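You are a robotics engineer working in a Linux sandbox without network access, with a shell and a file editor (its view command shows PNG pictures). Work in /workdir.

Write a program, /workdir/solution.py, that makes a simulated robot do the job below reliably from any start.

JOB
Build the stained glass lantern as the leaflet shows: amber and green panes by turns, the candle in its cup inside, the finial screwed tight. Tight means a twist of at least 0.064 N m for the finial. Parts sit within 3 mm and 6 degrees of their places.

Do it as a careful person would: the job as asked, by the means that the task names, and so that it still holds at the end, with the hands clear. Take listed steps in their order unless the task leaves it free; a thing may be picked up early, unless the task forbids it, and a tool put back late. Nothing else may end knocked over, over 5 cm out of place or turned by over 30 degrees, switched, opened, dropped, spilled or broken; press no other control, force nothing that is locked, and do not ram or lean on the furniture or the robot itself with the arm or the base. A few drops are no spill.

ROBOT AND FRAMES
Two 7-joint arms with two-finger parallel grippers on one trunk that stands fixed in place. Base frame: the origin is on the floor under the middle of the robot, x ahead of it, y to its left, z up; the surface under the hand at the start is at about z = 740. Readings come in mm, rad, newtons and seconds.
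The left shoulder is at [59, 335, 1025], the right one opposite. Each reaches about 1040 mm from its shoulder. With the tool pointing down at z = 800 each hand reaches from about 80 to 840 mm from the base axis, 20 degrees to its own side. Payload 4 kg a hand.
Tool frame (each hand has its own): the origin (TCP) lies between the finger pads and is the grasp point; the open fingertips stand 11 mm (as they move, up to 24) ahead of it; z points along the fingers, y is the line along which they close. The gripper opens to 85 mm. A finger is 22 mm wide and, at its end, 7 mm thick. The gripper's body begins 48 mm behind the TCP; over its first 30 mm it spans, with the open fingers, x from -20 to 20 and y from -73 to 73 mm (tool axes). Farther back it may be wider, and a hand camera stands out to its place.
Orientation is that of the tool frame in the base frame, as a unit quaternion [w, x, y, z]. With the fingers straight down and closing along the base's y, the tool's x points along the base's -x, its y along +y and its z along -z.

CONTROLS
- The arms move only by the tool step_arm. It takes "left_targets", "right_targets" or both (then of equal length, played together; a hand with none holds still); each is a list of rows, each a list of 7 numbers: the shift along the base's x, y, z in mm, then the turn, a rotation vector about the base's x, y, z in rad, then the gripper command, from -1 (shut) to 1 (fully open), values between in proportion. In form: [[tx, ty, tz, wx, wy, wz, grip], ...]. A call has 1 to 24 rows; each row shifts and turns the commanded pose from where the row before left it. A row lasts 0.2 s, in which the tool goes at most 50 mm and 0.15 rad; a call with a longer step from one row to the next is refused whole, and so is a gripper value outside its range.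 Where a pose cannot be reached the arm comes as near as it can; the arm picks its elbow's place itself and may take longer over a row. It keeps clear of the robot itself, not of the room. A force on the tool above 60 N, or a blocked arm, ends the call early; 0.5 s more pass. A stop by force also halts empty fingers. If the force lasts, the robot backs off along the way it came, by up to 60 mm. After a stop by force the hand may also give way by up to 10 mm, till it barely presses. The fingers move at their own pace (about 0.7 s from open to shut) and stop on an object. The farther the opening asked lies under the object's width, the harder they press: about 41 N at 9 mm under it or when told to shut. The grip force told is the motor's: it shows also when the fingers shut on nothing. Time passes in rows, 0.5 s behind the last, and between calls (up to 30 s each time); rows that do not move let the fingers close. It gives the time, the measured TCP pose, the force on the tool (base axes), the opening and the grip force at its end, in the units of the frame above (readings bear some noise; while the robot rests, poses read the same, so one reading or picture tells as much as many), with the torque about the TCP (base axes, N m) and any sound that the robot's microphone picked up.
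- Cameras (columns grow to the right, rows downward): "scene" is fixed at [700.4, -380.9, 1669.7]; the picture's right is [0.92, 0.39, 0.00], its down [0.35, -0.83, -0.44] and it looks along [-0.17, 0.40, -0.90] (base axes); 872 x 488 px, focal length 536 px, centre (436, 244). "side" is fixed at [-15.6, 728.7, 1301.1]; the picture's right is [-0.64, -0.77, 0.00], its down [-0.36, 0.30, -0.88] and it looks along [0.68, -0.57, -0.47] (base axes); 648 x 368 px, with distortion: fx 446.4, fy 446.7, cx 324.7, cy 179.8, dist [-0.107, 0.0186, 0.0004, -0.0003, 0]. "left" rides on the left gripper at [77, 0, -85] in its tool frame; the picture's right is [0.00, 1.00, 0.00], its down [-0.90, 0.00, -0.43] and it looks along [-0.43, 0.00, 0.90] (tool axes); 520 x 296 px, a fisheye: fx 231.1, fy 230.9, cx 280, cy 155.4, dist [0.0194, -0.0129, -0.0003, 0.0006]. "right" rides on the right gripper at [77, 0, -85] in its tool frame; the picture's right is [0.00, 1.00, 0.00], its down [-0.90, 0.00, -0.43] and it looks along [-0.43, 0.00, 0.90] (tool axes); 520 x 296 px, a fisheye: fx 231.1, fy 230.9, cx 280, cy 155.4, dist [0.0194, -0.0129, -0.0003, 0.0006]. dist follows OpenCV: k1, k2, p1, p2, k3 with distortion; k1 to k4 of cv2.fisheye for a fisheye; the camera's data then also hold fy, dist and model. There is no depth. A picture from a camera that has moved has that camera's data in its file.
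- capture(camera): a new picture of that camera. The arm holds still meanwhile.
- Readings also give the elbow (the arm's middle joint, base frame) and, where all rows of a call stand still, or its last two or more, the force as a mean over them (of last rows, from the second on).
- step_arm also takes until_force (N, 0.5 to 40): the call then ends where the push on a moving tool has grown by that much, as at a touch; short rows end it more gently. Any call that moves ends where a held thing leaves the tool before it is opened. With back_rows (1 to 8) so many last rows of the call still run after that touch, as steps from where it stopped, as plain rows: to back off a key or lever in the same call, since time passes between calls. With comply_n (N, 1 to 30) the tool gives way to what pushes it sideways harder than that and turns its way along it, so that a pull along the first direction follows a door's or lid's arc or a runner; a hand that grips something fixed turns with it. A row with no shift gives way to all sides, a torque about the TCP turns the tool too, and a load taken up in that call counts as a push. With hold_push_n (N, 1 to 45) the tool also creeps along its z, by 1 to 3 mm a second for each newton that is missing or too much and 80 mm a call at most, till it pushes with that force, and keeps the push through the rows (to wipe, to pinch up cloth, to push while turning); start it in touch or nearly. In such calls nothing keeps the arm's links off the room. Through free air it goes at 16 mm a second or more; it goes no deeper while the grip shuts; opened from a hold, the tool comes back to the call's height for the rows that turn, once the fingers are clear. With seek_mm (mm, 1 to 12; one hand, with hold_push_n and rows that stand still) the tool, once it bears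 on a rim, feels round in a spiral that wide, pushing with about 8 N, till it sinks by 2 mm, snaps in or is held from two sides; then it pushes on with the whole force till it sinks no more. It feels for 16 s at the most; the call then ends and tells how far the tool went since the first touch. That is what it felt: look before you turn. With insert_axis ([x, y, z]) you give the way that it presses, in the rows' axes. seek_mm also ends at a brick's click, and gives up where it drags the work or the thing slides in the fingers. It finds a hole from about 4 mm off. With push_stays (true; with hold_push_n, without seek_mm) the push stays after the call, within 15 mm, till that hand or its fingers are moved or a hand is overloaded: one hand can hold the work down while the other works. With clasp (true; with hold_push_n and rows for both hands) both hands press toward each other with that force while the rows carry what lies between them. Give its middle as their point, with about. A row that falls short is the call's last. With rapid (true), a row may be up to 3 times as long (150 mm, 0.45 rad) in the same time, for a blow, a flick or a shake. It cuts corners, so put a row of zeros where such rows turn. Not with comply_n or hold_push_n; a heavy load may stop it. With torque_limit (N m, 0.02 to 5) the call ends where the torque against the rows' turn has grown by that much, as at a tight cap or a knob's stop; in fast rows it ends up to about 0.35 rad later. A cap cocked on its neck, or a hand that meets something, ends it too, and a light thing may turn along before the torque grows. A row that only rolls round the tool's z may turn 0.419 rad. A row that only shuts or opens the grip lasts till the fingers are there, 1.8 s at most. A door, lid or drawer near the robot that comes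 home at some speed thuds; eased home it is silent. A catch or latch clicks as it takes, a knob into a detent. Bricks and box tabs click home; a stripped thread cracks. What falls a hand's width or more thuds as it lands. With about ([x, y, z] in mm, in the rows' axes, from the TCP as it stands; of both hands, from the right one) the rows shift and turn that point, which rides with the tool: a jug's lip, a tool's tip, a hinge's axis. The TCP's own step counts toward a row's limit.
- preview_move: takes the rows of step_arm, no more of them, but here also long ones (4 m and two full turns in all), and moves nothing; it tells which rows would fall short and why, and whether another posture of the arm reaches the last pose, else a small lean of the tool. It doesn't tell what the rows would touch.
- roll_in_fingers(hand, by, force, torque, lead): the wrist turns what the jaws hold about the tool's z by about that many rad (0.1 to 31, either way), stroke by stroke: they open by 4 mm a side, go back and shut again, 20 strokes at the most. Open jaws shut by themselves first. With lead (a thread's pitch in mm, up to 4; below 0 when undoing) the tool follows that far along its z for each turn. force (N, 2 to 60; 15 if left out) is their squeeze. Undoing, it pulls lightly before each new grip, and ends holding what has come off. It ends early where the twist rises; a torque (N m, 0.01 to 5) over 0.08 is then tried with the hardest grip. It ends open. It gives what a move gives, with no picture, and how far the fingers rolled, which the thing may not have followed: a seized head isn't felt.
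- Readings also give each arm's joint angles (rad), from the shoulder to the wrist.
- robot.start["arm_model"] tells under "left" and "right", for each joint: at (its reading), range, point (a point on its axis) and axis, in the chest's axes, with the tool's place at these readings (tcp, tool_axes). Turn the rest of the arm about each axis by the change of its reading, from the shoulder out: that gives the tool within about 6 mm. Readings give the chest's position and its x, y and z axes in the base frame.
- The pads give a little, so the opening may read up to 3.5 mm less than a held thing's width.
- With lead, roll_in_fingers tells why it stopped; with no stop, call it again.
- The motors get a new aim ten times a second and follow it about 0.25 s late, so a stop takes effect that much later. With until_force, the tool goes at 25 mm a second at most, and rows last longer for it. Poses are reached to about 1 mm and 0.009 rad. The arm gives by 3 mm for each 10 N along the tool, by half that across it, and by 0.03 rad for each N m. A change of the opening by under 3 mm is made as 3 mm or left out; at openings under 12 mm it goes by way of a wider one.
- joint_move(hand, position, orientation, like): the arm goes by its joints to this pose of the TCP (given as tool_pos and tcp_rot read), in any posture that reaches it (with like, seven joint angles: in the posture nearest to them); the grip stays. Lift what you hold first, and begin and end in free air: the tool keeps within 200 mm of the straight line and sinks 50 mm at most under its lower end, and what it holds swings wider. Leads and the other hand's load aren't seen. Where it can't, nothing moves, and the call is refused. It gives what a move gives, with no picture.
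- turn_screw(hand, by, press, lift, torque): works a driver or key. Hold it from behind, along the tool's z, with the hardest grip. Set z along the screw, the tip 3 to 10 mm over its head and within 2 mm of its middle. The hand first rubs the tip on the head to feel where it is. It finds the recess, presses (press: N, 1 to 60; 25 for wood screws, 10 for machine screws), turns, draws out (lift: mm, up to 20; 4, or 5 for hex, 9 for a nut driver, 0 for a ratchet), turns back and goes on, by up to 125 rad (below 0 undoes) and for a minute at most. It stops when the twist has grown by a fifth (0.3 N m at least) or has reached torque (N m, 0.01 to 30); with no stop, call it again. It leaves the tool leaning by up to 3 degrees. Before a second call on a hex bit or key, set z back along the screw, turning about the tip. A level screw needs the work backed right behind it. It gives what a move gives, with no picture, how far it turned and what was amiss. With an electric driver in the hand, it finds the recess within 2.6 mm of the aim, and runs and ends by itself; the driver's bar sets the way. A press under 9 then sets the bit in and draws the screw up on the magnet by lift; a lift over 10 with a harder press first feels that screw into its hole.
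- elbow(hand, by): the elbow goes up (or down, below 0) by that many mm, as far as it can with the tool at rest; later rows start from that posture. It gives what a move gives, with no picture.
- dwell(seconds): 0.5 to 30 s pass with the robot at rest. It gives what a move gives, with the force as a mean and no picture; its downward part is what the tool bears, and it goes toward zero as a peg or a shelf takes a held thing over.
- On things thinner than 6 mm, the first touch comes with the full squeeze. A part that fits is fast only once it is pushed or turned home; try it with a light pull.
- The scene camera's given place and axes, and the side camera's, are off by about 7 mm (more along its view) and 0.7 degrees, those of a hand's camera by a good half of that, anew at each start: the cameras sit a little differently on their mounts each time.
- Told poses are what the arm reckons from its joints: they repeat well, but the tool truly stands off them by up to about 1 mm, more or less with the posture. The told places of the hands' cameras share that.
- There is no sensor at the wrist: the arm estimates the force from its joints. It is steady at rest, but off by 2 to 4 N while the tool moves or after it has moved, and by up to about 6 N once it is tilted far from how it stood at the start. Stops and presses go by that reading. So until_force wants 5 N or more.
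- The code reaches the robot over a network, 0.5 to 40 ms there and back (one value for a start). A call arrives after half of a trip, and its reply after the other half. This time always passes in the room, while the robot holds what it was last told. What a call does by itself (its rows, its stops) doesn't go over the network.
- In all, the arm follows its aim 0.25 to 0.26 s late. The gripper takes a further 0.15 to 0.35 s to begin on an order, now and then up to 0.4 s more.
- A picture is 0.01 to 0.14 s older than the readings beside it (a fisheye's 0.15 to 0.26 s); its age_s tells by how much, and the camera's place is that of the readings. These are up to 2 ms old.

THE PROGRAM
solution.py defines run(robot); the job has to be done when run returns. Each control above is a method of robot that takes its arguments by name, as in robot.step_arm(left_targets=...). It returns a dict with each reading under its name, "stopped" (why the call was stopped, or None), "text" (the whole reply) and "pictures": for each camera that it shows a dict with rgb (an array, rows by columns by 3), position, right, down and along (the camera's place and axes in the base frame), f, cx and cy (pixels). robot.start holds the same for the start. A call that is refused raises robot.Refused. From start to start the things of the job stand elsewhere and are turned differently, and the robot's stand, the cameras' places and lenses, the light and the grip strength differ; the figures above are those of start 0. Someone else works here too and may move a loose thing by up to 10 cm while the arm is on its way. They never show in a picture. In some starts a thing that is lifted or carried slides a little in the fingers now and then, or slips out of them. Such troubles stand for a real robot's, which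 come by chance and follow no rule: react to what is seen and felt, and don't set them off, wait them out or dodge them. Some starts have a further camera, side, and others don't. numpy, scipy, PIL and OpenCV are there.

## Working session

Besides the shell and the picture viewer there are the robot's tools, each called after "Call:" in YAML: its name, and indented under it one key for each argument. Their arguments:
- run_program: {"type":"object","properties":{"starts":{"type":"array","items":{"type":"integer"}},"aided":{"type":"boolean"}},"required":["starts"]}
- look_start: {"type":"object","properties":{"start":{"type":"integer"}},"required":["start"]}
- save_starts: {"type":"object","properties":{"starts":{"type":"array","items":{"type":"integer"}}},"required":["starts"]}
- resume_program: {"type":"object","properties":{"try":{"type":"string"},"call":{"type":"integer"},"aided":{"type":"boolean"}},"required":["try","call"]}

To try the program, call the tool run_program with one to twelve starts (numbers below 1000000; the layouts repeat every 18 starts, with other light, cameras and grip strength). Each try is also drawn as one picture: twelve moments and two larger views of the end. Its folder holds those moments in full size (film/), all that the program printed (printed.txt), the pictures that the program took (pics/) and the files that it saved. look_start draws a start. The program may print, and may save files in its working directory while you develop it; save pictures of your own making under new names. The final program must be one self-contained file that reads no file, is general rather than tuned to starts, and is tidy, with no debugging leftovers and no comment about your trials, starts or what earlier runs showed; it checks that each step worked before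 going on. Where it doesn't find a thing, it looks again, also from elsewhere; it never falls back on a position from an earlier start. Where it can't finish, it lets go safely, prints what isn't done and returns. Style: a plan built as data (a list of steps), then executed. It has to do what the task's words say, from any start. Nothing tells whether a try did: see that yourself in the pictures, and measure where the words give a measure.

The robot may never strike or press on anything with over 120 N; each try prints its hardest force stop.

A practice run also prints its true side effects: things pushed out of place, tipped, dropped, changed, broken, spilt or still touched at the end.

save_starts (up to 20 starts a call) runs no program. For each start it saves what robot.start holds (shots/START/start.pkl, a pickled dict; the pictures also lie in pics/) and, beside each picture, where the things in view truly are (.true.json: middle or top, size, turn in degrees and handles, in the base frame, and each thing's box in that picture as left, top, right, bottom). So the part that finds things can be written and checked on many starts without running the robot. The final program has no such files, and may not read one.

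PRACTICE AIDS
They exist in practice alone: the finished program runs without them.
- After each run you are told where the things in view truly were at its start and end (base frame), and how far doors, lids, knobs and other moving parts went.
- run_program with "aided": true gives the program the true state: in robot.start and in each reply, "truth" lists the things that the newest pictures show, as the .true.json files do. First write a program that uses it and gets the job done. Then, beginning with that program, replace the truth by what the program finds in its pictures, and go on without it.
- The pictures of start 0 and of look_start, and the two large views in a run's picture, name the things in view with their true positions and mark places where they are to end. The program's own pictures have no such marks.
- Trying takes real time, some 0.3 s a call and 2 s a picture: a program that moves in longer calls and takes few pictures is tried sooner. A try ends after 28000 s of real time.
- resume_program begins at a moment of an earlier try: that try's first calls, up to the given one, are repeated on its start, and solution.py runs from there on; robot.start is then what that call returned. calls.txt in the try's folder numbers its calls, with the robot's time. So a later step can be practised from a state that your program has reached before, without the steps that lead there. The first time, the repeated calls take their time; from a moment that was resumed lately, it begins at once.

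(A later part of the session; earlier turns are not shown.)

```bash
cd /workdir && cat src/50_job.py
```

```text
# ------------------------------------------------------------------------------------------ job

GRIP = {        # the width that the fingers hold, and the height of the TCP over the upright thing's foot
    "cup": (44.0, 30.0), "candle": (37.5, 45.5), "amber": (56.0, 102.0), "green": (56.0, 102.0),
    "roof": (32.0, 68.0), "finial": (24.5, 29.0), "frame": (14.5, 114.0),
}
APPROACH = 45.0         # from this far above a grip the hand feels its way
BEHIND = 40.0           # how far behind a thing's middle the fingers come down to push it
LOW_CARRY = 40.0        # the height over the table at which a flat pane is carried
MEETING = np.array([400, 30, TABLE_Z])      # the best place for a pane to change hands
POST_HEIGHT = 115.0
SCREWED_HOME = 64.0     # the height of the finial's foot on the roof
THREAD = 6.0            # by how much it is higher before it is turned
PITCH = 1.0
TIGHT = 0.15            # N m


def girth(thing):
    return GRIP[thing.kind][0]


def opening(thing):
    return girth(thing) + (16 if thing.kind in PANES else 21)


def grips(thing, leans=(0,)):
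    """The ways to take a thing from above: a cost and the tool's pose in the thing's frame."""
    width, height = GRIP[thing.kind]
    if thing.kind == "frame":
        ways = [(0, turn_z(30 + face) @ pointing_down(53.8, side, height, yaw))
                for face in range(0, 360, 60) for side in span(30) for yaw in span(90)]
    elif thing.rest is UPRIGHT and thing.kind in PANES:
        ways = [(0, pointing_down(0, 0, height, yaw)) for yaw in (0, 180)]
    elif thing.rest is UPRIGHT:
        ways = [(0, pointing_down(0, 0, height, yaw)) for yaw in range(0, 360, 15)]
    elif thing.kind in PANES:
        ways = [(cost + along / 4, turn_y(90) @ pointing_down(-50, 0, fingertip(width) - depth, yaw) @ shift(along))
                for along in (0, 20) for cost, depth in ((0, 2.5), (6, 0)) for yaw in (0, 180)]
    else:
        along, depth = 0.43 * thing.corners[:, 2].max(), min(thing.rest[2, 3] - 1.7, 14)
        ways = [(0, turn_y(90) @ pointing_down(-along, 0, fingertip(width) - depth, yaw)) for yaw in (0, 180)]
    return [(cost + abs(lean) / 2, leaning(pose, lean)) for cost, pose in ways for lean in leans
            if is_steep(thing.pose @ leaning(pose, lean))]


def leaning(tool, angle):
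    """The tool's pose, leant about the line between the pads, and drawn back if the fingertips would dip much."""
    return tool @ shift(z=12) @ turn_y(angle) @ shift(z=-12 - max(abs(angle) - 15, 0) / 6)


def is_steep(tool):
    """Whether the hand points well downwards, and its camera is not underneath."""
    return tool[2, 2] < -0.65 and tool[2, 0] > -0.55


def slant_grip(thing):
    """The grip from 45 degrees that clears the table both while the thing lies and when it stands."""
    over_axis = 10 - LYING[thing.kind][2, 3]
    tips = turn_y(90) @ pointing_down(-9.5, 0, over_axis, 180) @ turn_y(45)
    return tips @ shift(z=-fingertip(GRIP[thing.kind][0]))


def stood_up(pose):
    """Where a thing that lies in this pose comes to stand when it is tipped onto its foot."""
    return shift(*apply(pose, [0, 0, 23])[:2], TABLE_Z) @ turn_z(bearing(-pose[:3, 2]))


def pane_seat(face):
    return turn_z(30 + 60 * face) @ shift(56, 0, 14)


class Hands(Bench):
    """Takes things, carries them, and puts them down or into their seats."""

    def __init__(self, robot):
        super().__init__(robot)
        self.origin = self.goal = None      # the carrier and the seat that the held thing left, and is bound for

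    def holder(self):
        return next((arm for arm in self.arms if arm.held), None)

    def room(self, thing, tools):
        """The least gap between the open hand in these poses and the other things. Around a standing pane
        the space between the fingers counts too, lest they catch two."""
        widths = [opening(thing)] + [0] * (thing.kind in PANES and thing.rest is UPRIGHT)
        points = np.vstack([apply(tool, hand_points(width)) for tool in tools for width in widths])
        return gap(points, [other for other in self.things if other is not thing]).min()

    def choose_grip(self, thing, arms, ways):
        """The arm and the grip that are in reach and leave the hand the most room."""
        options = []
        for (rank, arm), (cost, grip) in itertools.product(enumerate(arms), ways):
            tool = thing.pose @ grip
            halfway = shift(*(place(self.over(arm, tool)) - place(tool)) * [0.4, 0.4, 0.5]) @ tool
            room = self.room(thing, [tool, halfway])
            _, rightmost, lowest = apply(tool, hand_points(girth(thing))).min(0)
            cost += 6 * rank - min(room, 20) + 3 * tool[0, 0] + arm.strain(tool) + max(WALL_SIDE - rightmost, 0) / 4
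            if room > 1 and lowest > TABLE_Z - 1.5:
                options.append((cost, len(options), arm, grip))
        for _, _, arm, grip in sorted(options):
            tool = thing.pose @ grip
            self.make_way(arm)
            if arm.can_pass([self.over(arm, tool), shift(z=APPROACH) @ tool, tool]):
                return arm, grip
        thing.awkward = True
        raise Setback(f"no hand can get at the {thing.name}")

    def grasp(self, thing, arms, ways):
        """Shuts a hand on the thing, which is looked at afresh on the way. Returns that arm."""
        arm, grip = self.choose_grip(thing, arms, ways)
        self.travel(arm, thing.pose @ grip)
        arm.jaws(opening(thing))
        self.locate(thing, self.look(arm))
        if (thing.pose @ grip)[2, 3] + APPROACH < arm.pose[2, 3] - 20:
            arm.move(shift(z=APPROACH) @ thing.pose @ grip, step=20)
            self.locate(thing, self.look(arm))
        self.pinch(arm, thing, thing.pose @ grip)
        off_centre = (inv(arm.pose) @ thing.pose @ grip)[1, 3]
        thing.pose = shift(*-off_centre * arm.pose[:3, 1]) @ thing.pose
        self.refit(thing, [self.look(arm)])
        self.origin, self.goal = (thing.carrier, thing.seat), None
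        thing.hand_over(arm)
        arm.held = thing
        return arm

    def pinch(self, arm, thing, tool):
        """Lowers the open hand to this pose and shuts it on the thing."""
        thing.awkward = True
        arm.settle(shift(z=APPROACH) @ tool)
        if arm.feel(place(tool) - place(arm.pose), force=8) and arm.pose[2, 3] > tool[2, 3] + 4:
            raise Setback(f"the fingers met something at the {thing.name}")
        arm.jaws(girth(thing) - 12)
        if abs(arm.width - girth(thing)) > 3.5:
            arm.jaws(opening(thing))
            thing.doubt += 0.1
            raise Setback(f"the fingers missed the {thing.name}")
        thing.awkward = False

    def lift(self, arm):
        arm.move(shift(z=32) @ arm.pose, step=10)
        if arm.pose[2, 2] > -0.93:
            arm.move(self.over(arm, pointing_down(*place(arm.pose), bearing(arm.pose[:3, 1]) - 90)))
        self.rise(arm)

    def take(self, thing, arms, leans=(0,)):
        arm = self.grasp(thing, arms, grips(thing, leans))
        self.lift(arm)
        return arm

    def has_lost(self, arm):
        return arm.width < girth(arm.held) - 6

    def look_at_load(self, arm, slides=(0, 7, 14, 21)):
        """Takes a picture and corrects the held thing's pose, for it may have slid by about one of the slides."""
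        view, thing = self.look(arm), arm.held
        if self.has_lost(arm):
            raise Setback(f"the {thing.name} slipped out")
        refine(thing, [shift(z=-slide) @ thing.pose for slide in slides], in_hand, [view], self.things, 0.3)
        return view

    def let_go(self, arm, carrier=None, spare=12):
        """Opens the fingers and draws them back. The thing then rides on the carrier."""
        thing, arm.held = arm.held, None
        thing.hand_over(carrier)
        if carrier is None:
            thing.pose = at_rest(thing)
        arm.jaws(girth(thing) + spare)
        arm.move(arm.pose @ shift(z=-30), step=12)

    def lower(self, arm, height):
        """Lowers the hand until it touches, which should be at this height. Returns how far above it stopped."""
        if not arm.feel([0, 0, height + 3 - arm.pose[2, 3]]):
            arm.feel([0, 0, -9], step=1, force=5)
        return arm.pose[2, 3] - height

    def set_down(self, arm, pose):
        """Brings the held thing to a pose on the table."""
        thing = arm.held
        self.goal = None, pose
        self.look_at_load(arm)
        tool = pose @ inv(thing.seat)
        arm.move(shift(z=min(30, arm.pose[2, 3] - tool[2, 3])) @ tool, step=20)
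        if abs(self.lower(arm, tool[2, 3])) > 15:
            raise Setback(f"something is under the {thing.name}")
        arm.feel([0, 0, 1])
        self.let_go(arm, spare=20)

    def spots(self, thing, arms):
        """Free places on the table that the arms reach well, the roomiest first."""
        grid = box(range(370, 600, 20), range(-300, 480, 20), (TABLE_Z,))
        reached = np.all([(arm.distance(grid) > 380) & (arm.leeway(grid) > 0) for arm in arms], axis=0)
        room = gap(grid, self.besides(thing)) - norm(thing.corners[:, :2], axis=1).max()
        order = np.argsort(norm(grid - thing.middle, axis=1) / 50 - np.minimum(room, 90))
        return [grid[k] for k in order if reached[k] and room[k] > 25]

    def carry_to(self, arm, poses):
        """Puts the held thing down in the first of these poses that the hand reaches with room to spare."""
        thing = arm.held
        self.make_way(arm)
        for pose in poses:
            tool = pose @ inv(thing.seat)
            if self.room(thing, [tool]) > 8 and arm.can_pass([self.over(arm, tool), tool]):
                self.travel(arm, tool)
                return self.set_down(arm, pose)
        raise Setback(f"there is no free place for the {thing.name}")

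    def put_aside(self, arm, arms):
        """Stands a hanging pane in the nearest rack, and puts anything else on the table where the arms reach it."""
        thing = arm.held
        if thing.kind in PANES and thing.rest is UPRIGHT:
            rack = min(self.all("rack"), key=lambda rack: arm.distance(rack.middle))
            taken = [place(pane.seat) for pane in self.all(*PANES) if pane.carrier is rack]
            free = [slot for slot in SLOTS if all(norm(place(slot) - other) > 20 for other in taken)]
            return self.insert(arm, rack, [(0, slot @ turn_z(flip)) for slot in free for flip in (0, 180)])
        spots = self.spots(thing, arms)[:12]
        self.carry_to(arm, (shift(*spot) @ turn_z(yaw) @ thing.rest for spot in spots for yaw in range(0, 360, 45)))

    def insert(self, arm, base, seats, deepest=0.0):
        """Lowers the held thing into one of its seats on base and lets go. seats: a cost and a pose in the
        base's frame. The TCP stops at the height deepest, from where the thing is to slide home by itself."""
        thing = arm.held

        def tool(seat):
            pose = base.pose @ seat @ inv(thing.seat)
            return at_height(pose, max(pose[2, 3], deepest))

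        self.make_way(arm)
        for _, seat in sorted(seats, key=lambda entry: entry[0] + arm.strain(tool(entry[1]))):
            hover = self.over(arm, tool(seat))
            if arm.can_pass([hover, at_height(tool(seat), hover[2, 3] - 10), tool(seat)]):
                break
        else:
            raise Setback(f"the {arm.side} hand does not reach the {thing.name}'s seat")
        self.goal = base, seat
        if thing.kind in ("roof", "finial"):    # from above, the roof hides the frame and the finial blends in
            towards_shoulder = np.sign(hover[:3, 1] @ (arm.shoulder - place(hover)))
            self.travel(arm, hover @ shift(y=190 * towards_shoulder))
            self.locate(base, self.look_at_load(arm))
        self.travel(arm, tool(seat))
        for miss in ((0, 0), (0, 0), (1.3, 0), (-1.3, 0), (0, 1.3), (0, -1.3)):
            view = self.look_at_load(arm, slides=()) if thing.kind == "finial" else self.look_at_load(arm)
            if thing.kind != "roof":
                self.locate(base, view)
            aim = tool(seat) @ shift(*miss)
            above = self.over(arm, aim)[2, 3] - 10
            arm.settle(at_height(aim, above))
            if aim[2, 3] < deepest + 1:
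                arm.feel([0, 0, deepest - arm.pose[2, 3]])
                short = arm.pose[2, 3] - deepest
            else:
                short = self.lower(arm, aim[2, 3])
            if short < 3.5:
                arm.feel([0, 0, 1])
                self.let_go(arm, base, spare=8 if thing.kind in PANES else 12)
                thing.seat = seat
                return
            arm.move(at_height(arm.pose, above), step=10)
        raise Setback(f"the {thing.name} does not go into its seat")

    def confirm(self, thing):
        """Checks that a thing sits in its seat, from other sides too if need be; else finds where it is."""
        for view in self.views_of(thing.middle, 180):
            proud = self.stands_proud(thing, [view])
            if proud is not None and proud < 4:
                return
            if proud is not None and thing.kind in PANES:
                self.press_home(thing, view.arm)
        self.track_down(thing, [(thing.carrier, thing.seat)])
        raise Setback(f"the {thing.name} is not seen down in its seat")

    def press_home(self, pane, arm):
        tool = pointing_down(*apply(pane.pose, [0, 0, 100 + fingertip(0)]), bearing(arm.pose[:3, 1]) - 90)
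        self.travel(arm, shift(z=APPROACH) @ tool)
        arm.jaws(0)
        arm.feel([0, 0, tool[2, 3] - arm.pose[2, 3]], force=8)
        self.rise(arm)
        arm.jaws(70)

    def recover(self):
        """Gets the hands clear after a Setback, and finds what may have slipped out of them."""
        for arm in self.arms:
            arm.rest()
            thing = arm.held
            if thing and thing.kind == "frame":
                self.let_go(arm, spare=21)
                self.find(thing)
            elif thing and self.has_lost(arm):
                self.let_go(arm)
                self.track_down(thing, [home for home in (self.goal, self.origin) if home])
            if not (arm.held and thing.kind in PANES and thing.rest is not UPRIGHT):
                self.rise(arm)

    def put_down(self):
        arm = self.holder()
        if arm:
            self.put_aside(arm, [arm])

    def clear_hands(self):
        for arm in self.arms:
            self.park(arm)


class Job(Hands):
    """The steps of the plan. Each may be begun again after a Setback, in whatever state that left."""

    def __init__(self, robot):
        super().__init__(robot)
        self.screwed = 0.0      # rad by which the finial has been turned onto its stud

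    def fetch_frame(self, arms=None, radius=605):
        """Slides the frame round the other things till it is within this radius of the arms' shoulders."""
        arms, frame = arms or self.arms, self.the("frame")
        for _ in range(4):
            if max(arm.distance(frame.middle) for arm in arms) < radius + 10:
< truncated lines 317-371 >
...or side in (90, -90) for spot in spots]
        good = (pose for pose in poses if all(self.can_tip(thing, shift(x) @ pose) for x in span(10)))
        poses = list(itertools.islice(good, 3)) + poses * (arm is self.right)
        self.carry_to(self.holder() or self.take(thing, [arm], leans=(0, -15, 15)), poses)

    def stand_up(self, thing):
        """Stands a lying thing on its foot, by taking it at a slant and leaning the hand over the other way."""
        arm = self.holder()
        if not arm or arm.pose[2, 2] < -0.85:
            if thing.rest is UPRIGHT:
                return
            for _ in range(3):
                if not self.holder():
                    self.make_way(self.left)
                    if self.can_tip(thing, thing.pose):
                        break
                self.lay_for_tipping(thing)
            arm = self.grasp(thing, [self.left], [(0, slant_grip(thing))])
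        pose = stood_up(self.origin[1])
        arm.move(at_height(arm.pose, (pose @ inv(thing.seat))[2, 3] + APPROACH + 10), step=10)
        arm.move(shift(z=APPROACH + 10) @ pose @ inv(thing.seat))
        self.set_down(arm, pose)
        self.locate(thing, self.look(arm))

    def way_out(self, thing):
        """The level shift that gives a thing the most room, and tips a pane over that is on its edge."""
        others, (_, half, length) = self.besides(thing), thing.corners.max(0)
        rim = apply(thing.pose, box((0,), (-half, 0, half), np.linspace(0, length, 5)))
        ways = rings(24, *((reach, 0) for reach in range(0, 151, 10))).reshape(-1, 24, 3)
        room = gap((ways[..., None, :] + rim).reshape(-1, 3), others).reshape(-1, 24, len(rim)).min(2)
        leeway = np.max([arm.leeway(thing.middle + ways) for arm in self.arms], axis=0)
        free = np.logical_and.accumulate((room > min(room[0, 0] - 2, 3)) & (leeway > min(leeway[0, 0] - 1, -40)))
        worth = np.minimum(room, 60) + np.minimum(leeway, 0) / 4 - norm(ways, axis=2) / 10
        across, sideways, along = np.moveaxis(ways @ thing.pose[:3, :3], 2, 0)
        if thing.kind not in PANES:     # the fingers need room behind it, and it should not roll
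            free[1:] &= gap(thing.middle - BEHIND / 10 * ways[1], others) > 14
            worth += (along / 10 - np.abs(sideways) / 2) * (thing.rest is not UPRIGHT)
        elif thing.rest is ON_EDGE:
            worth += np.minimum(np.abs(across), 50)
        elif thing.rest is UPRIGHT:     # it is pushed at its edge
            worth -= 2 * np.abs(across)
        else:                           # down its own slope the fingers would slip
            worth -= np.maximum(across, 0)
        return ways[free][worth[free].argmax()]

    def draw_out(self, thing):
        """Slides a thing into the open with the shut fingers. They press on a lying pane, and push anything else."""
        way, others = self.way_out(thing), self.besides(thing)
        arm, options = self.by_distance(thing.middle + way / 2)[0], []
        ahead, pressed = way / max(norm(way), 1), thing.kind in PANES and thing.rest is not UPRIGHT
        if pressed:
            spots = apply(thing.pose, box((2,), (28,) if thing.rest is ON_EDGE else (-14, 0, 14), range(14, 87, 18)))
        elif thing.kind in PANES:
            spots, way = [thing.middle - (BEHIND + 12) * ahead], way + 24 * ahead
        else:
            spots, way = [np.append((thing.middle - BEHIND * ahead)[:2], TABLE_Z + 4)], way + 12 * ahead
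        for spot, yaw, lean in itertools.product(spots, range(0, 360, 30), (0, -30, 30)):
            tool = pointing_down(*spot, yaw) @ turn_y(lean) @ shift(9 * np.sign(lean), 0, -fingertip(0))
            room = gap(np.vstack([apply(tool, hand_points(0)) + way * part for part in (0, 0.5, 1)]), others).min()
            if room > -1:
                cost = spot[2] - 2 * min(room, 10) + abs(lean) / 2 - spot @ way / 1000 + arm.strain(tool)
                options.append((cost, len(options), tool))
        self.make_way(arm)
        for _, _, tool in sorted(options):
            if arm.can_pass([self.over(arm, tool), tool, shift(*way) @ tool]):
                break
        else:
            raise Setback(f"no hand can get at the {thing.name}")
        self.travel(arm, tool)
        arm.jaws(0)
        arm.settle(shift(z=APPROACH) @ tool)
        if pressed:
            self.lower(arm, tool[2, 3])
            arm.play(arm.rows([shift(*way) @ arm.pose], step=6), hold_push_n=8, insert_axis=[0, 0, -1])
        elif not arm.feel([0, 0, -APPROACH]):
            arm.feel(way, force=8)
        self.rise(arm)
        arm.jaws(85)
        thing.pose, thing.awkward = shift(*way) @ at_rest(thing), False
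        self.find(thing)

    def low_ways(self, arm, goal):
        """Ways on which the hand carries its flat pane low over the table to the place of a pose, clear of all else."""
        pane, others = arm.held, self.besides(arm)
        load = np.vstack([hand_points(girth(pane)), apply(pane.seat, box((0,), span(28), range(0, 101, 25)))])
        start = shift(z=max(TABLE_Z + LOW_CARRY - pane.middle[2], 0)) @ arm.pose
        level = turn_z(bearing(-goal[:3, 2])) @ LYING[pane.kind]
        end = shift(*apply(goal, [0, 0, 50])[:2], TABLE_Z + LOW_CARRY) @ level @ inv(pane.seat)
        across = turn_z(bearing(place(end) - place(start)))[:3, 1]
        for detour, turned in itertools.product((0, 80, -80, 160, -160), (start, end)):
            via = shift(*(place(start) + place(end)) / 2 + detour * across - place(turned)) @ turned
            if 270 < via[0, 3] < max(start[0, 3], 660):
                poses = arm.waypoints([start, via, end], step=25, turn=0.3)[0][1:]
                if gap(np.vstack([apply(pose, load) for pose in poses]), others).min() > 2:
                    yield [start, via, end]

    def meeting(self, giver, taker):
        """The poses that take the giver's flat pane to a free place and tip it up, and the taker's grip there."""
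        pane = giver.held
        pane.seat = min(same_pane(pane.seat), key=lambda seat: seat[0, 2] + seat[2, 0])     # the foot under the camera
        top = pointing_down(0, 0, GRIP[pane.kind][1], 180)
        spots = MEETING + box((-70, -35, 0, 35, 70), range(-160, 161, 40), (0,))
        spots = sorted(spots, key=lambda spot: 2 * norm(spot - MEETING) + norm(spot - pane.middle))
        for spot, yaw in itertools.product(spots, (90, 70, 110)):
            pose = shift(*spot) @ turn_z(yaw * giver.sign) @ turn_y(-42) @ shift(z=-50)
            lowest = apply(pose, np.vstack([pane.corners, apply(inv(pane.seat), hand_points(85))]))[:, 2].min()
            pose = shift(z=TABLE_Z + 6 - lowest) @ pose
            give, take = pose @ inv(pane.seat), pose @ top
            if self.room(pane, [give, give @ shift(z=-40), take]) > 10:
                for way in itertools.islice(self.low_ways(giver, pose), 2):
                    if giver.can_pass([*way, give]) and taker.can_pass([self.over(taker, take), take]):
                        return [*way, give], top
        self.let_go(giver)
        pane.awkward = True
        raise Setback(f"there is no free place to pass the {pane.name} on")

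    def pass_on(self, pane):
        """Gets a fallen pane upright: one hand takes it flat and tips it up, and the other takes it by its top.
        The hold on a flat pane is slight, so it is kept near the table."""
        if pane.rest is UPRIGHT:
            return
        giver = self.holder() or self.grasp(pane, self.by_distance(pane.middle), grips(pane, (0, -15, 15)))
        taker, self.origin = self.other(giver), None
        self.park(taker)
        way, top = self.meeting(giver, taker)
        giver.move(*way, step=25)
        taker.move(self.over(taker, pane.pose @ top))
        taker.jaws(opening(pane))
        self.pinch(taker, pane, pane.pose @ top)
        giver.held, taker.held, pane.carrier, pane.seat = None, pane, taker, inv(top)
        giver.jaws(opening(pane))
        giver.move(giver.pose @ shift(z=-40), step=12)
        self.park(giver)
        self.lift(taker)

    def bring_out(self, thing):
        """Gets a thing into the open that cannot be taken from straight above: slides it, or takes it aslant."""
        if self.setbacks % 4 == 3:
            self.find(thing)
        if thing.kind in PANES or self.setbacks % 2 == 0 and thing.kind != "roof":
            self.draw_out(thing)
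        else:
            arm = self.take(thing, self.by_distance(thing.middle), leans=(0, -15, 15, -30, 30))
            self.put_aside(arm, [arm])

    def pick(self, thing, reach, leans=(0,)):
        """Gets a thing upright into a hand that has the frame within reach, too. Returns that arm."""
        frame = self.the("frame")
        if thing.carrier is None and (thing.awkward or thing.rest is ON_EDGE):
            self.bring_out(thing)
        if thing.kind in PANES:
            self.pass_on(thing)
        else:
            self.stand_up(thing)
        if self.holder():
            return self.holder()
        nearest, other = self.by_distance(thing.middle)
        arms = [arm for arm in (nearest, other) if arm.distance(frame.middle) < reach + 10
                and (arm is nearest or arm.distance(thing.middle) < 690)]
        if not arms:
            self.fetch_frame([nearest], reach)
        return self.take(thing, arms or [nearest], leans)

    def fit_round(self, kind, height):
        """Lowers the cup or the candle into the frame, with the fingers between the posts."""
        thing, frame = self.the(kind), self.the("frame")
        if thing.carrier is not frame:
            arm = self.pick(thing, reach=675)
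            own = bearing((DOWN @ thing.seat)[:3, 0])
            self.insert(arm, frame, [(0, shift(z=height) @ turn_z(yaw + own)) for yaw in range(0, 360, 60)])
        self.confirm(thing)

    def pane_for(self, colour, seat):
        """The pane that is bound for a seat. One that has fallen comes last, unless it lies across that seat."""
        frame = self.the("frame")
        panes = [pane for pane in self.all(colour)
                 if pane.carrier is not frame or norm(place(pane.seat) - place(seat)) < 10]
        sill = apply(frame.pose @ seat, box((0,), range(-24, 25, 8), (0,)))
        return min(panes, key=lambda pane: (
            pane.carrier is not frame, pane.carrier not in self.arms, gap(sill, [pane]).min() > 3, pane.awkward,
            pane.rest is not UPRIGHT, pane.is_racked, min(arm.distance(pane.middle) for arm in self.arms)))

    def fit_pane(self, colour, face):
        """Slides a pane down the grooves of a face, as far as the fingers get before the posts."""
        frame, seat = self.the("frame"), pane_seat(face)
        pane = self.pane_for(colour, seat)
        if pane.carrier is not frame:
            arm = self.pick(pane, reach=615, leans=(0, -12, 12))
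            seats = [seat, seat @ turn_z(180)]
            costs = [10 * ((seat @ inv(pane.seat))[:2, 0] @ seat[:2, 3] > 0) for seat in seats]     # camera outside
            lowest = 11 * abs(pane.seat[0, 2]) + fingertip(arm.width)
            self.insert(arm, frame, list(zip(costs, seats)), deepest=TABLE_Z + POST_HEIGHT + lowest + 1.5)
        self.confirm(pane)

    def fit_roof(self):
        roof, frame = self.the("roof"), self.the("frame")
        if roof.carrier is not frame:
            arm = self.pick(roof, reach=650, leans=(0, -12, 12))
            self.insert(arm, frame, [(0, shift(z=107) @ turn_z(yaw)) for yaw in range(0, 360, 60)])
        self.confirm(roof)

    def twist_tight(self, arm):
        """Turns the finial between the open fingers; returns whether it no longer gives to the twist."""
        for _ in range(8):
            reply = arm.call("roll_in_fingers", by=20, force=15, torque=TIGHT, lead=PITCH)
            self.screwed += reply["fingers rolled"]
            if reply["fingers rolled"] < 0.2:
                return "torque" in (reply["stopped"] or "")
        return False

    def screw_finial(self):
        """Sets the finial on the stud and turns it till it is down and tight. If it jams sooner, undoes it."""
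        finial, roof = self.the("finial"), self.the("roof")
        if finial.carrier is not roof:
            arm, self.screwed = self.pick(finial, reach=650), 0.0
            self.insert(arm, roof, [(0, shift(z=SCREWED_HOME + THREAD) @ turn_z(yaw)) for yaw in range(0, 360, 30)])
        self.confirm(finial)
        arm, grip = self.choose_grip(finial, self.by_distance(finial.middle), grips(finial))
        self.travel(arm, finial.pose @ grip)
        arm.jaws(opening(finial))
        self.locate(roof, self.look(arm))
        arm.settle(shift(z=30) @ finial.pose @ grip)
        if arm.feel([0, 0, -30], force=8):
            raise Setback("the fingers met something at the finial")
        tight = self.twist_tight(arm)
        if tight and self.screwed < 0.6 * 2 * np.pi * THREAD / PITCH:
            arm.call("roll_in_fingers", by=-self.screwed - 3, force=40, lead=-PITCH)
            tight, self.screwed = False, 0.0
        arm.jaws(opening(finial))
        arm.move(shift(z=50) @ arm.pose, step=12)
        if not tight:
            raise Setback("the finial is not down and tight")
        finial.seat = at_height(finial.seat, SCREWED_HOME)
        self.confirm(finial)


# ----------------------------------------------------------------------------------------- plan

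PLAN = [
    ("find the parts", Job.survey, ()),
    ("set the cup into the frame", Job.fit_round, ("cup", 34.0)),
    ("set the candle into the cup", Job.fit_round, ("candle", 37.0)),
    ("bring the frame within reach of both hands", Job.fetch_frame, ()),
    *((f"slide {colour} pane {number} into the frame", Job.fit_pane, (colour, face))
      for colour, faces in (("amber", (0, 2, 4)), ("green", (1, 3, 5))) for number, face in enumerate(faces, 1)),
    ("put the roof on", Job.fit_roof, ()),
    ("screw the finial tight", Job.screw_finial, ()),
    ("take the hands away", Job.clear_hands, ()),
]
TRIES = 12


def attempt(job, action, *arguments):
    """Runs an action; returns whether it went through."""
    try:
        action(job, *arguments)
        return True
    except (Setback, job.robot.Refused) as setback:
        print("Setback:", setback)
        return False


def carry_out(job, action, arguments):
    """Tries a step again after each setback; after every third, from a fresh grip."""
    for job.setbacks in range(TRIES):
        if attempt(job, action, *arguments):
            return True
        attempt(job, Job.recover)
        if job.setbacks % 3 == 2 and not attempt(job, Job.put_down):
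            attempt(job, Job.recover)
    return False


def run(robot):
    job = Job(robot)
    for number, (_, action, arguments) in enumerate(PLAN):
        if not carry_out(job, action, arguments):
            attempt(job, Job.put_down)
            attempt(job, Job.clear_hands)
            print("Not done:", "; ".join(title for title, _, _ in PLAN[number:]))
            return
    print("The lantern is built.")
```

```bash
cd /workdir && sed -n 305,375p src/50_job.py; cat src/40_bench.py
```

```text
class Job(Hands):
    """The steps of the plan. Each may be begun again after a Setback, in whatever state that left."""

    def __init__(self, robot):
        super().__init__(robot)
        self.screwed = 0.0      # rad by which the finial has been turned onto its stud

    def fetch_frame(self, arms=None, radius=605):
        """Slides the frame round the other things till it is within this radius of the arms' shoulders."""
        arms, frame = arms or self.arms, self.the("frame")
        for _ in range(4):
            if max(arm.distance(frame.middle) for arm in arms) < radius + 10:
                return
            ahead = self.free_path(frame, arms, radius)[-1] - frame.middle[:2]
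            ahead = np.append(ahead / norm(ahead), 0) @ frame.pose[:3, :3]
            ways = [(-place(grip) @ ahead / 15, grip) for _, grip in grips(frame)]
            arm = self.grasp(frame, self.by_distance(frame.middle), ways)
            for point in self.free_path(frame, arms, radius):
                if arm.feel([*(point - frame.middle[:2]), 0], step=5, force=15):
                    raise Setback("the frame is stuck")
            self.let_go(arm, spare=21)
            self.rise(arm)
            if not self.refit(frame, [self.look(arm)]):
                self.find(frame)
        raise Setback("the frame does not come along")

    def free_path(self, frame, arms, radius):
        """The points of the frame's shortest way into the radius that keeps off the other things."""
        xs, ys = np.arange(390, 800, 5.0), np.arange(-250, 300, 5.0)
        grid = box(xs, ys, (TABLE_Z,))
        arrived = np.max([arm.distance(grid) for arm in arms], axis=0) < radius
        room = gap(grid, self.besides(frame)) - 83
        start = norm(grid - frame.middle, axis=1).argmin()
        open_nodes, parents = [(0.0, start, start)], {}
        while open_nodes:
            cost, node, parent = heapq.heappop(open_nodes)
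            if node in parents:
                continue
            parents[node] = parent
            if arrived[node] and room[node] > 12:
                path = [node]
                while path[-1] != start:
                    path.append(parents[path[-1]])
                return grid[path[::4][::-1], :2]
            for dx, dy in itertools.product((-1, 0, 1), repeat=2):
                i, j = node // len(ys) + dx, node % len(ys) + dy
                if 0 <= i < len(xs) and 0 <= j < len(ys) and room[i * len(ys) + j] > min(room[start] - 1, 3):
                    squeeze = max(20 - room[i * len(ys) + j], 0) / 4
                    heapq.heappush(open_nodes, (cost + np.hypot(dx, dy) * (1 + squeeze), i * len(ys) + j, node))
        raise Setback("there is no free way for the frame")

    def can_tip(self, thing, pose):
        """Whether the left hand has the room and the reach to stand up a thing that lies in this pose."""
        arm = self.left
        lying, standing = pose @ slant_grip(thing), stood_up(pose) @ slant_grip(thing)
        across = abs(wrap(bearing(pose[:3, 2]) - bearing(place(pose) - arm.shoulder), 180)) > 60
        above = shift(z=APPROACH + 10)
        return (across and pose[0, 3] < 620 and self.room(thing, [lying, standing]) > 12
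                and arm.can_pass([self.over(arm, lying), above @ lying, lying, above @ lying,
                                  above @ standing, standing, standing @ shift(z=-50)]))

    def lay_for_tipping(self, thing):
        """Lays a thing where and how the left hand can tip it, or else where that hand can take it on."""
        arm = self.holder() or (self.left if self.left.leeway(thing.middle) > -20 else self.right)
        spots = self.spots(thing, [arm, self.left])
        poses = [shift(*spot) @ turn_z(bearing(spot - self.left.shoulder) + side) @ LYING[thing.kind]
                 for side in (90, -90) for spot in spots]
        good = (pose for pose in poses if all(self.can_tip(thing, shift(x) @ pose) for x in span(10)))
        poses = list(itertools.islice(good, 3)) + poses * (arm is self.right)
        self.carry_to(self.holder() or self.take(thing, [arm], leans=(0, -15, 15)), poses)



# ---------------------------------------------------------------------------------------- bench

CLEARANCE = 25.0        # between the highest thing and whatever travels over it
SURVEY = [      # from where the whole table is seen: hand, x, y, height and yaw
    ("right", 560, -100, 300, -60), ("right", 560, -330, 300, -150),
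    ("right", 420, -330, 220, -250), ("right", 520, -200, 200, -90),
    ("left", 560, 120, 300, 20), ("left", 580, 450, 300, 140),
    ("left", 420, 400, 220, 260), ("left", 520, 250, 200, 90),
]
ASLANT = [(90, -190), (180, 190), (180, -190), (135, -190), (-135, 190)]    # yaw, and how far to the side of a place
# The least quality of a thing: one that was searched for, one that is where it was expected, one in its seat.
FOUND = {"candle": 0.68, "amber": 0.68, "green": 0.68}      # else 0.55
STILL_THERE = {"candle": 0.6, "cup": 0.42, "amber": 0.44}   # else 0.48
SEATED = {"cup": 0.32, "candle": 0.62, "amber": 0.42, "green": 0.55, "finial": 0.3}     # else 0.48


def gap(points, things):
    """How far each point is from the things, taken as reaching down to the table."""
    least = np.full(len(points), np.inf)
    for solid in (apply(thing.pose, solid.points) for thing in things for solid in thing.solids):
        corners = cv2.convexHull(solid[:, :2].astype(np.float32))[:, 0]
        sides = np.roll(corners, -1, axis=0) - corners
        offsets = points[:, None, :2] - corners
        along = np.clip((offsets * sides).sum(2) / (sides ** 2).sum(1), 0, 1)
        level = norm(offsets - along[..., None] * sides, axis=2).min(1)
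        inside = (sides[:, 0] * offsets[..., 1] > sides[:, 1] * offsets[..., 0]).all(1)
        least = np.minimum(least, np.maximum(np.where(inside, -level, level), points[:, 2] - solid[:, 2].max()))
    return least


def at_rest(thing):
    """The thing's pose, set level on the table."""
    return shift(*thing.middle[:2], TABLE_Z) @ turn_z(bearing((thing.pose @ inv(thing.rest))[:3, 0])) @ thing.rest


def glass_colour(pane, views):
    spots = apply(pane.pose, box((0,), span(17), (70, 80, 90)))[None]
    votes = sum(sample(view.odds, view.project(spots))[0].sum(0) for view in views)
    return max(PANES, key=lambda colour: votes[MATERIALS.index(colour)])


def search(thing, views, area, things):
    """Looks for the thing in the area, at its height if it rides on another. Returns whether it is there."""
    if len(views) < (4 if thing.kind in PANES else 3):      # fewer do not tell how it rests
        return False
    height = thing.pose[2, 3] - TABLE_Z if thing.carrier else 0
    starts = candidates(thing, [shift(z=height) @ pose for pose in rests_all_round(thing.kind)], views, things, area)
    least = FOUND.get(thing.kind, 0.55)
    if thing.kind in PANES:
        return search_pane(thing, starts, views, area, things, least)
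    if not refine(thing, starts, on_table, views, things, least):
        return thing.kind == "roof" and len(views) > 3 and refine(thing, starts, anyhow, views, things, 0.7)
    panes = [pane for pane in things if pane.carrier is thing and pane.kind in PANES]
    if panes:
        scores = []
        for _ in range(360 // SYMMETRY[thing.kind]):
            thing.pose = thing.pose @ turn_z(SYMMETRY[thing.kind])
            scores.append((sum(quality(pane, views, things) for pane in panes), len(scores), thing.pose))
        thing.pose = max(scores)[2]
    return True


def search_pane(pane, starts, views, area, things, least):
    """Looks for a pane that rests on the table or leans on something. Its axes are taken to point upwards."""
    level = refine(pane, starts, on_table, views, things, least)
    starts = [pane.pose, *(tumbled(pane, views, things, area, seed) for seed in range(3))]
    starts += [twin.pose @ pose for twin in things if twin.kind == pane.kind and twin.is_racked for pose in LEANING]
    tilted = refine(pane, starts, anyhow, views, things, max(level + 0.04, least - 0.04))
    pane.pose = max(same_pane(pane.pose), key=lambda pose: pose[2, :3].sum())
    if norm(apply(at_rest(pane) - pane.pose, pane.corners), axis=1).max() < 8:
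        pane.pose = at_rest(pane)
    return level or tilted


class Bench:
    """Knows where the things are, looks for them, and takes the hands over them."""

    def __init__(self, robot):
        self.robot = robot
        self.left, self.right = self.arms = Arm(robot, "left"), Arm(robot, "right")
        self.things = []
        self.setbacks = 0       # in the present step

    def all(self, *kinds):
        return [thing for thing in self.things if thing.kind in kinds]

    def the(self, kind):
        return self.all(kind)[0]

    def besides(self, carrier):
        """All things but this one and those that ride on it; carrier may be an arm too."""
        return [thing for thing in self.things if thing is not carrier and not thing.rides_on(carrier)]

    def other(self, arm):
        return self.left if arm is self.right else self.right

    def by_distance(self, point):
        return sorted(self.arms, key=lambda arm: arm.distance(point))

    def over(self, arm, pose):
        """The pose, raised till the hand and its load clear everything."""
        top = max([TABLE_Z + 115] + [apply(thing.pose, thing.corners)[:, 2].max() for thing in self.besides(arm)])
        load = [apply(arm.held.seat, arm.held.corners)] if arm.held else []
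        hang = -(np.vstack([hand_points(12), *load]) @ pose[2, :3]).min()
        return arm.within_reach(at_height(pose, max(top + hang + CLEARANCE, pose[2, 3])))

    def rise(self, arm):
        goal = self.over(arm, arm.pose)
        if goal[2, 3] > arm.pose[2, 3] + 3:
            arm.move(goal)

    def park(self, arm):
        if norm((place(arm.pose) - place(PARKED[arm.side]))[:2]) > 40:
            self.rise(arm)
            arm.tuck_elbow()
            arm.move(self.over(arm, PARKED[arm.side]))
            arm.tuck_elbow()

    def make_way(self, arm):
        """Gets an arm ready to travel, and parks the other one."""
        self.park(self.other(arm))
        arm.tuck_elbow()
        if arm.is_twisted() and not arm.held:
            self.rise(arm)
            arm.move(pointing_down(480, 200 * arm.sign, TABLE_Z + 320, 180))
            arm.untwist()

    def travel(self, arm, pose):
        self.make_way(arm)
        self.rise(arm)
        arm.move(self.over(arm, pose))

    def look(self, arm):
        arm.rest()
        return View(arm, self.robot.capture(camera=arm.side)["pictures"][arm.side])

    def look_from(self, side, x, y, height, yaw):
        arm = getattr(self, side)
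        self.travel(arm, pointing_down(x, y, TABLE_Z + height, yaw))
        return self.look(arm)

    def look_at(self, point, height, yaw, back=0, aside=0):
        """A picture of a place by the nearer hand. Its yaw counts from the direction in which the arm reaches."""
        arm = self.by_distance(point)[0]
        yaw += bearing(point - arm.shoulder) + 15 * (self.setbacks % 3 - 1)
        spot = point - apply(turn_z(yaw), [back, aside, 0])
        x, y, _ = arm.shoulder + (spot - arm.shoulder) * np.clip(1, *np.divide((380, 620), arm.distance(spot)))
        return self.look_from(arm.side, x, max(y, WALL_SIDE + 100), height, yaw)

    def views_of(self, point, height):
        """Four pictures of a place: the first by a hand that is near by, if there is one, the others from around."""
        arm = min(self.arms, key=lambda arm: norm(place(arm.pose) - point))
        near_by = norm((place(arm.pose) - point)[:2]) < 220
        if near_by:
            self.rise(arm)
            yield self.look(arm)
        for yaw in (75, 180, -75, 130)[:4 - near_by]:
            yield self.look_at(point, height, yaw, back=height / 3)

    def survey(self):
        """Finds all things, and how the cameras sit on their mounts."""
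        self.things = []
        aside = 25 * (-1) ** self.setbacks * (self.setbacks > 0)
        views = [self.look_from(side, x - 15 * self.setbacks, y, height, yaw + aside)
                 for side, x, y, height, yaw in SURVEY]
        hands = {view.hand: (UPRIGHT, (0,) * 6) for view in views}
        adjust(hands, views, [], (10, 6, 3, 1.5), (4, 4, 8, 0.3, 0.3, 0.3))
        for kinds in (("frame", "roof", "rack", "rack"), ROUND):
            for kind in kinds:
                thing = Thing(kind, UPRIGHT)
                panes = [Thing("amber", slot, thing) for slot in SLOTS if kind == "rack"]
                if not search(thing, views, WORKSPACE, self.things + panes):
                    raise Setback(f"no {kind} is seen")
                self.things += [thing, *(Thing(glass_colour(pane, views), pane.seat, thing) for pane in panes)]
            loose = {thing: on_table(thing) for thing in self.things if thing.carrier is None}
            adjust(loose, views, self.things, (4, 2, 1.5), (2, 2, 3, 0.4, 0.4, 0.4))
        if len(self.all("green")) != 3:
            raise Setback("three panes of each colour are not seen")

    def refit(self, thing, views):
        """Corrects the pose of a resting thing. Returns whether it is about where it was expected."""
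        starts, play = [thing.pose], in_slot if thing.kind in PANES and thing.carrier else on_table
        if thing.is_racked:
            slot = thing.carrier.pose @ min(SLOTS, key=lambda slot: norm(place(slot) - place(thing.seat)))
            starts += [slot @ pose for pose in IN_SLOT]
        return refine(thing, starts, play, views, self.things, STILL_THERE.get(thing.kind, 0.48) + thing.doubt)

    def stands_proud(self, thing, views):
        """How far a fitted thing is seen above its seat; None if it is not seen there."""
        seat, lowest = thing.seat, -7.5
        if thing.kind in ("cup", "candle"):     # only from the side do they differ from their empty seats
            views, lowest = [view for view in views if view.slant(thing.middle) > 27], -2.5
        self.refit(thing.carrier, views)
        starts = [shift(z=height) @ thing.pose for height in (0, 8, 16)]
        seen = refine(thing, starts, in_seat, views, self.things, SEATED.get(thing.kind, 0.48))
        offset, thing.seat = place(thing.seat) - place(seat), seat
        return offset[2] if seen and norm(offset[:2]) < 4.5 and offset[2] > lowest else None

    def is_there(self, thing, views):
        if thing.carrier in self.all("frame", "roof"):
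            return self.stands_proud(thing, views) is not None
        return self.refit(thing, views)

    def find(self, thing, homes=()):
        """Searches for a thing near its last place and then everywhere; what it rides on has moved with it.
        homes are the likely seats of a thing that has got away, each with its carrier."""
        centre, carrier, seat = thing.middle, thing.carrier, thing.seat
        near = np.clip(centre[:2, None] + [-160, 160], WORKSPACE[:, :1], WORKSPACE[:, 1:])
        others, views = self.besides(carrier) if carrier else self.things, []
        aslant = (self.look_at(centre, 170, yaw, aside=aside) for yaw, aside in ASLANT)
        for view in itertools.chain(self.views_of(centre, 260), aslant, (self.look_from(*stop) for stop in SURVEY)):
            views.append(view)
            for thing.carrier, thing.seat in homes:
                if self.is_there(thing, views[:4]):
                    return
            thing.carrier, thing.seat = carrier, seat
            if search(thing, views, near if len(views) <= 4 + len(ASLANT) else WORKSPACE, others):
                if carrier:
                    carrier.pose, thing.seat = thing.pose @ inv(seat), seat
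                return
        thing.carrier, thing.seat = homes[-1] if homes else (carrier, seat)
        raise Setback(f"the {thing.name} is not found")

    def track_down(self, thing, homes):
        """Finds a thing that has got away, in one of its homes or on the table. There, a round thing gets
        a second look, for it may have toppled."""
        thing.carrier, thing.seat = None, shift(*thing.middle[:2], TABLE_Z)
        self.find(thing, homes)
        if thing.carrier is None and thing.kind in ROUND:
            self.find(thing)

    def locate(self, thing, view):
        """Corrects the pose of a resting thing. If it is not seen there, finds it and raises a Setback."""
        if thing.is_racked:
            self.locate(thing.carrier, view)
        if self.refit(thing, [view]):
            return
        expected = thing.middle
        if thing.is_racked:
            self.track_down(thing, [(thing.carrier, thing.seat)])
        else:
            self.find(thing)
        if norm(thing.middle - expected) < 8:
            thing.doubt = max(thing.doubt - 0.1, -0.2)
        raise Setback(f"the {thing.name} was not seen where it was expected")
```

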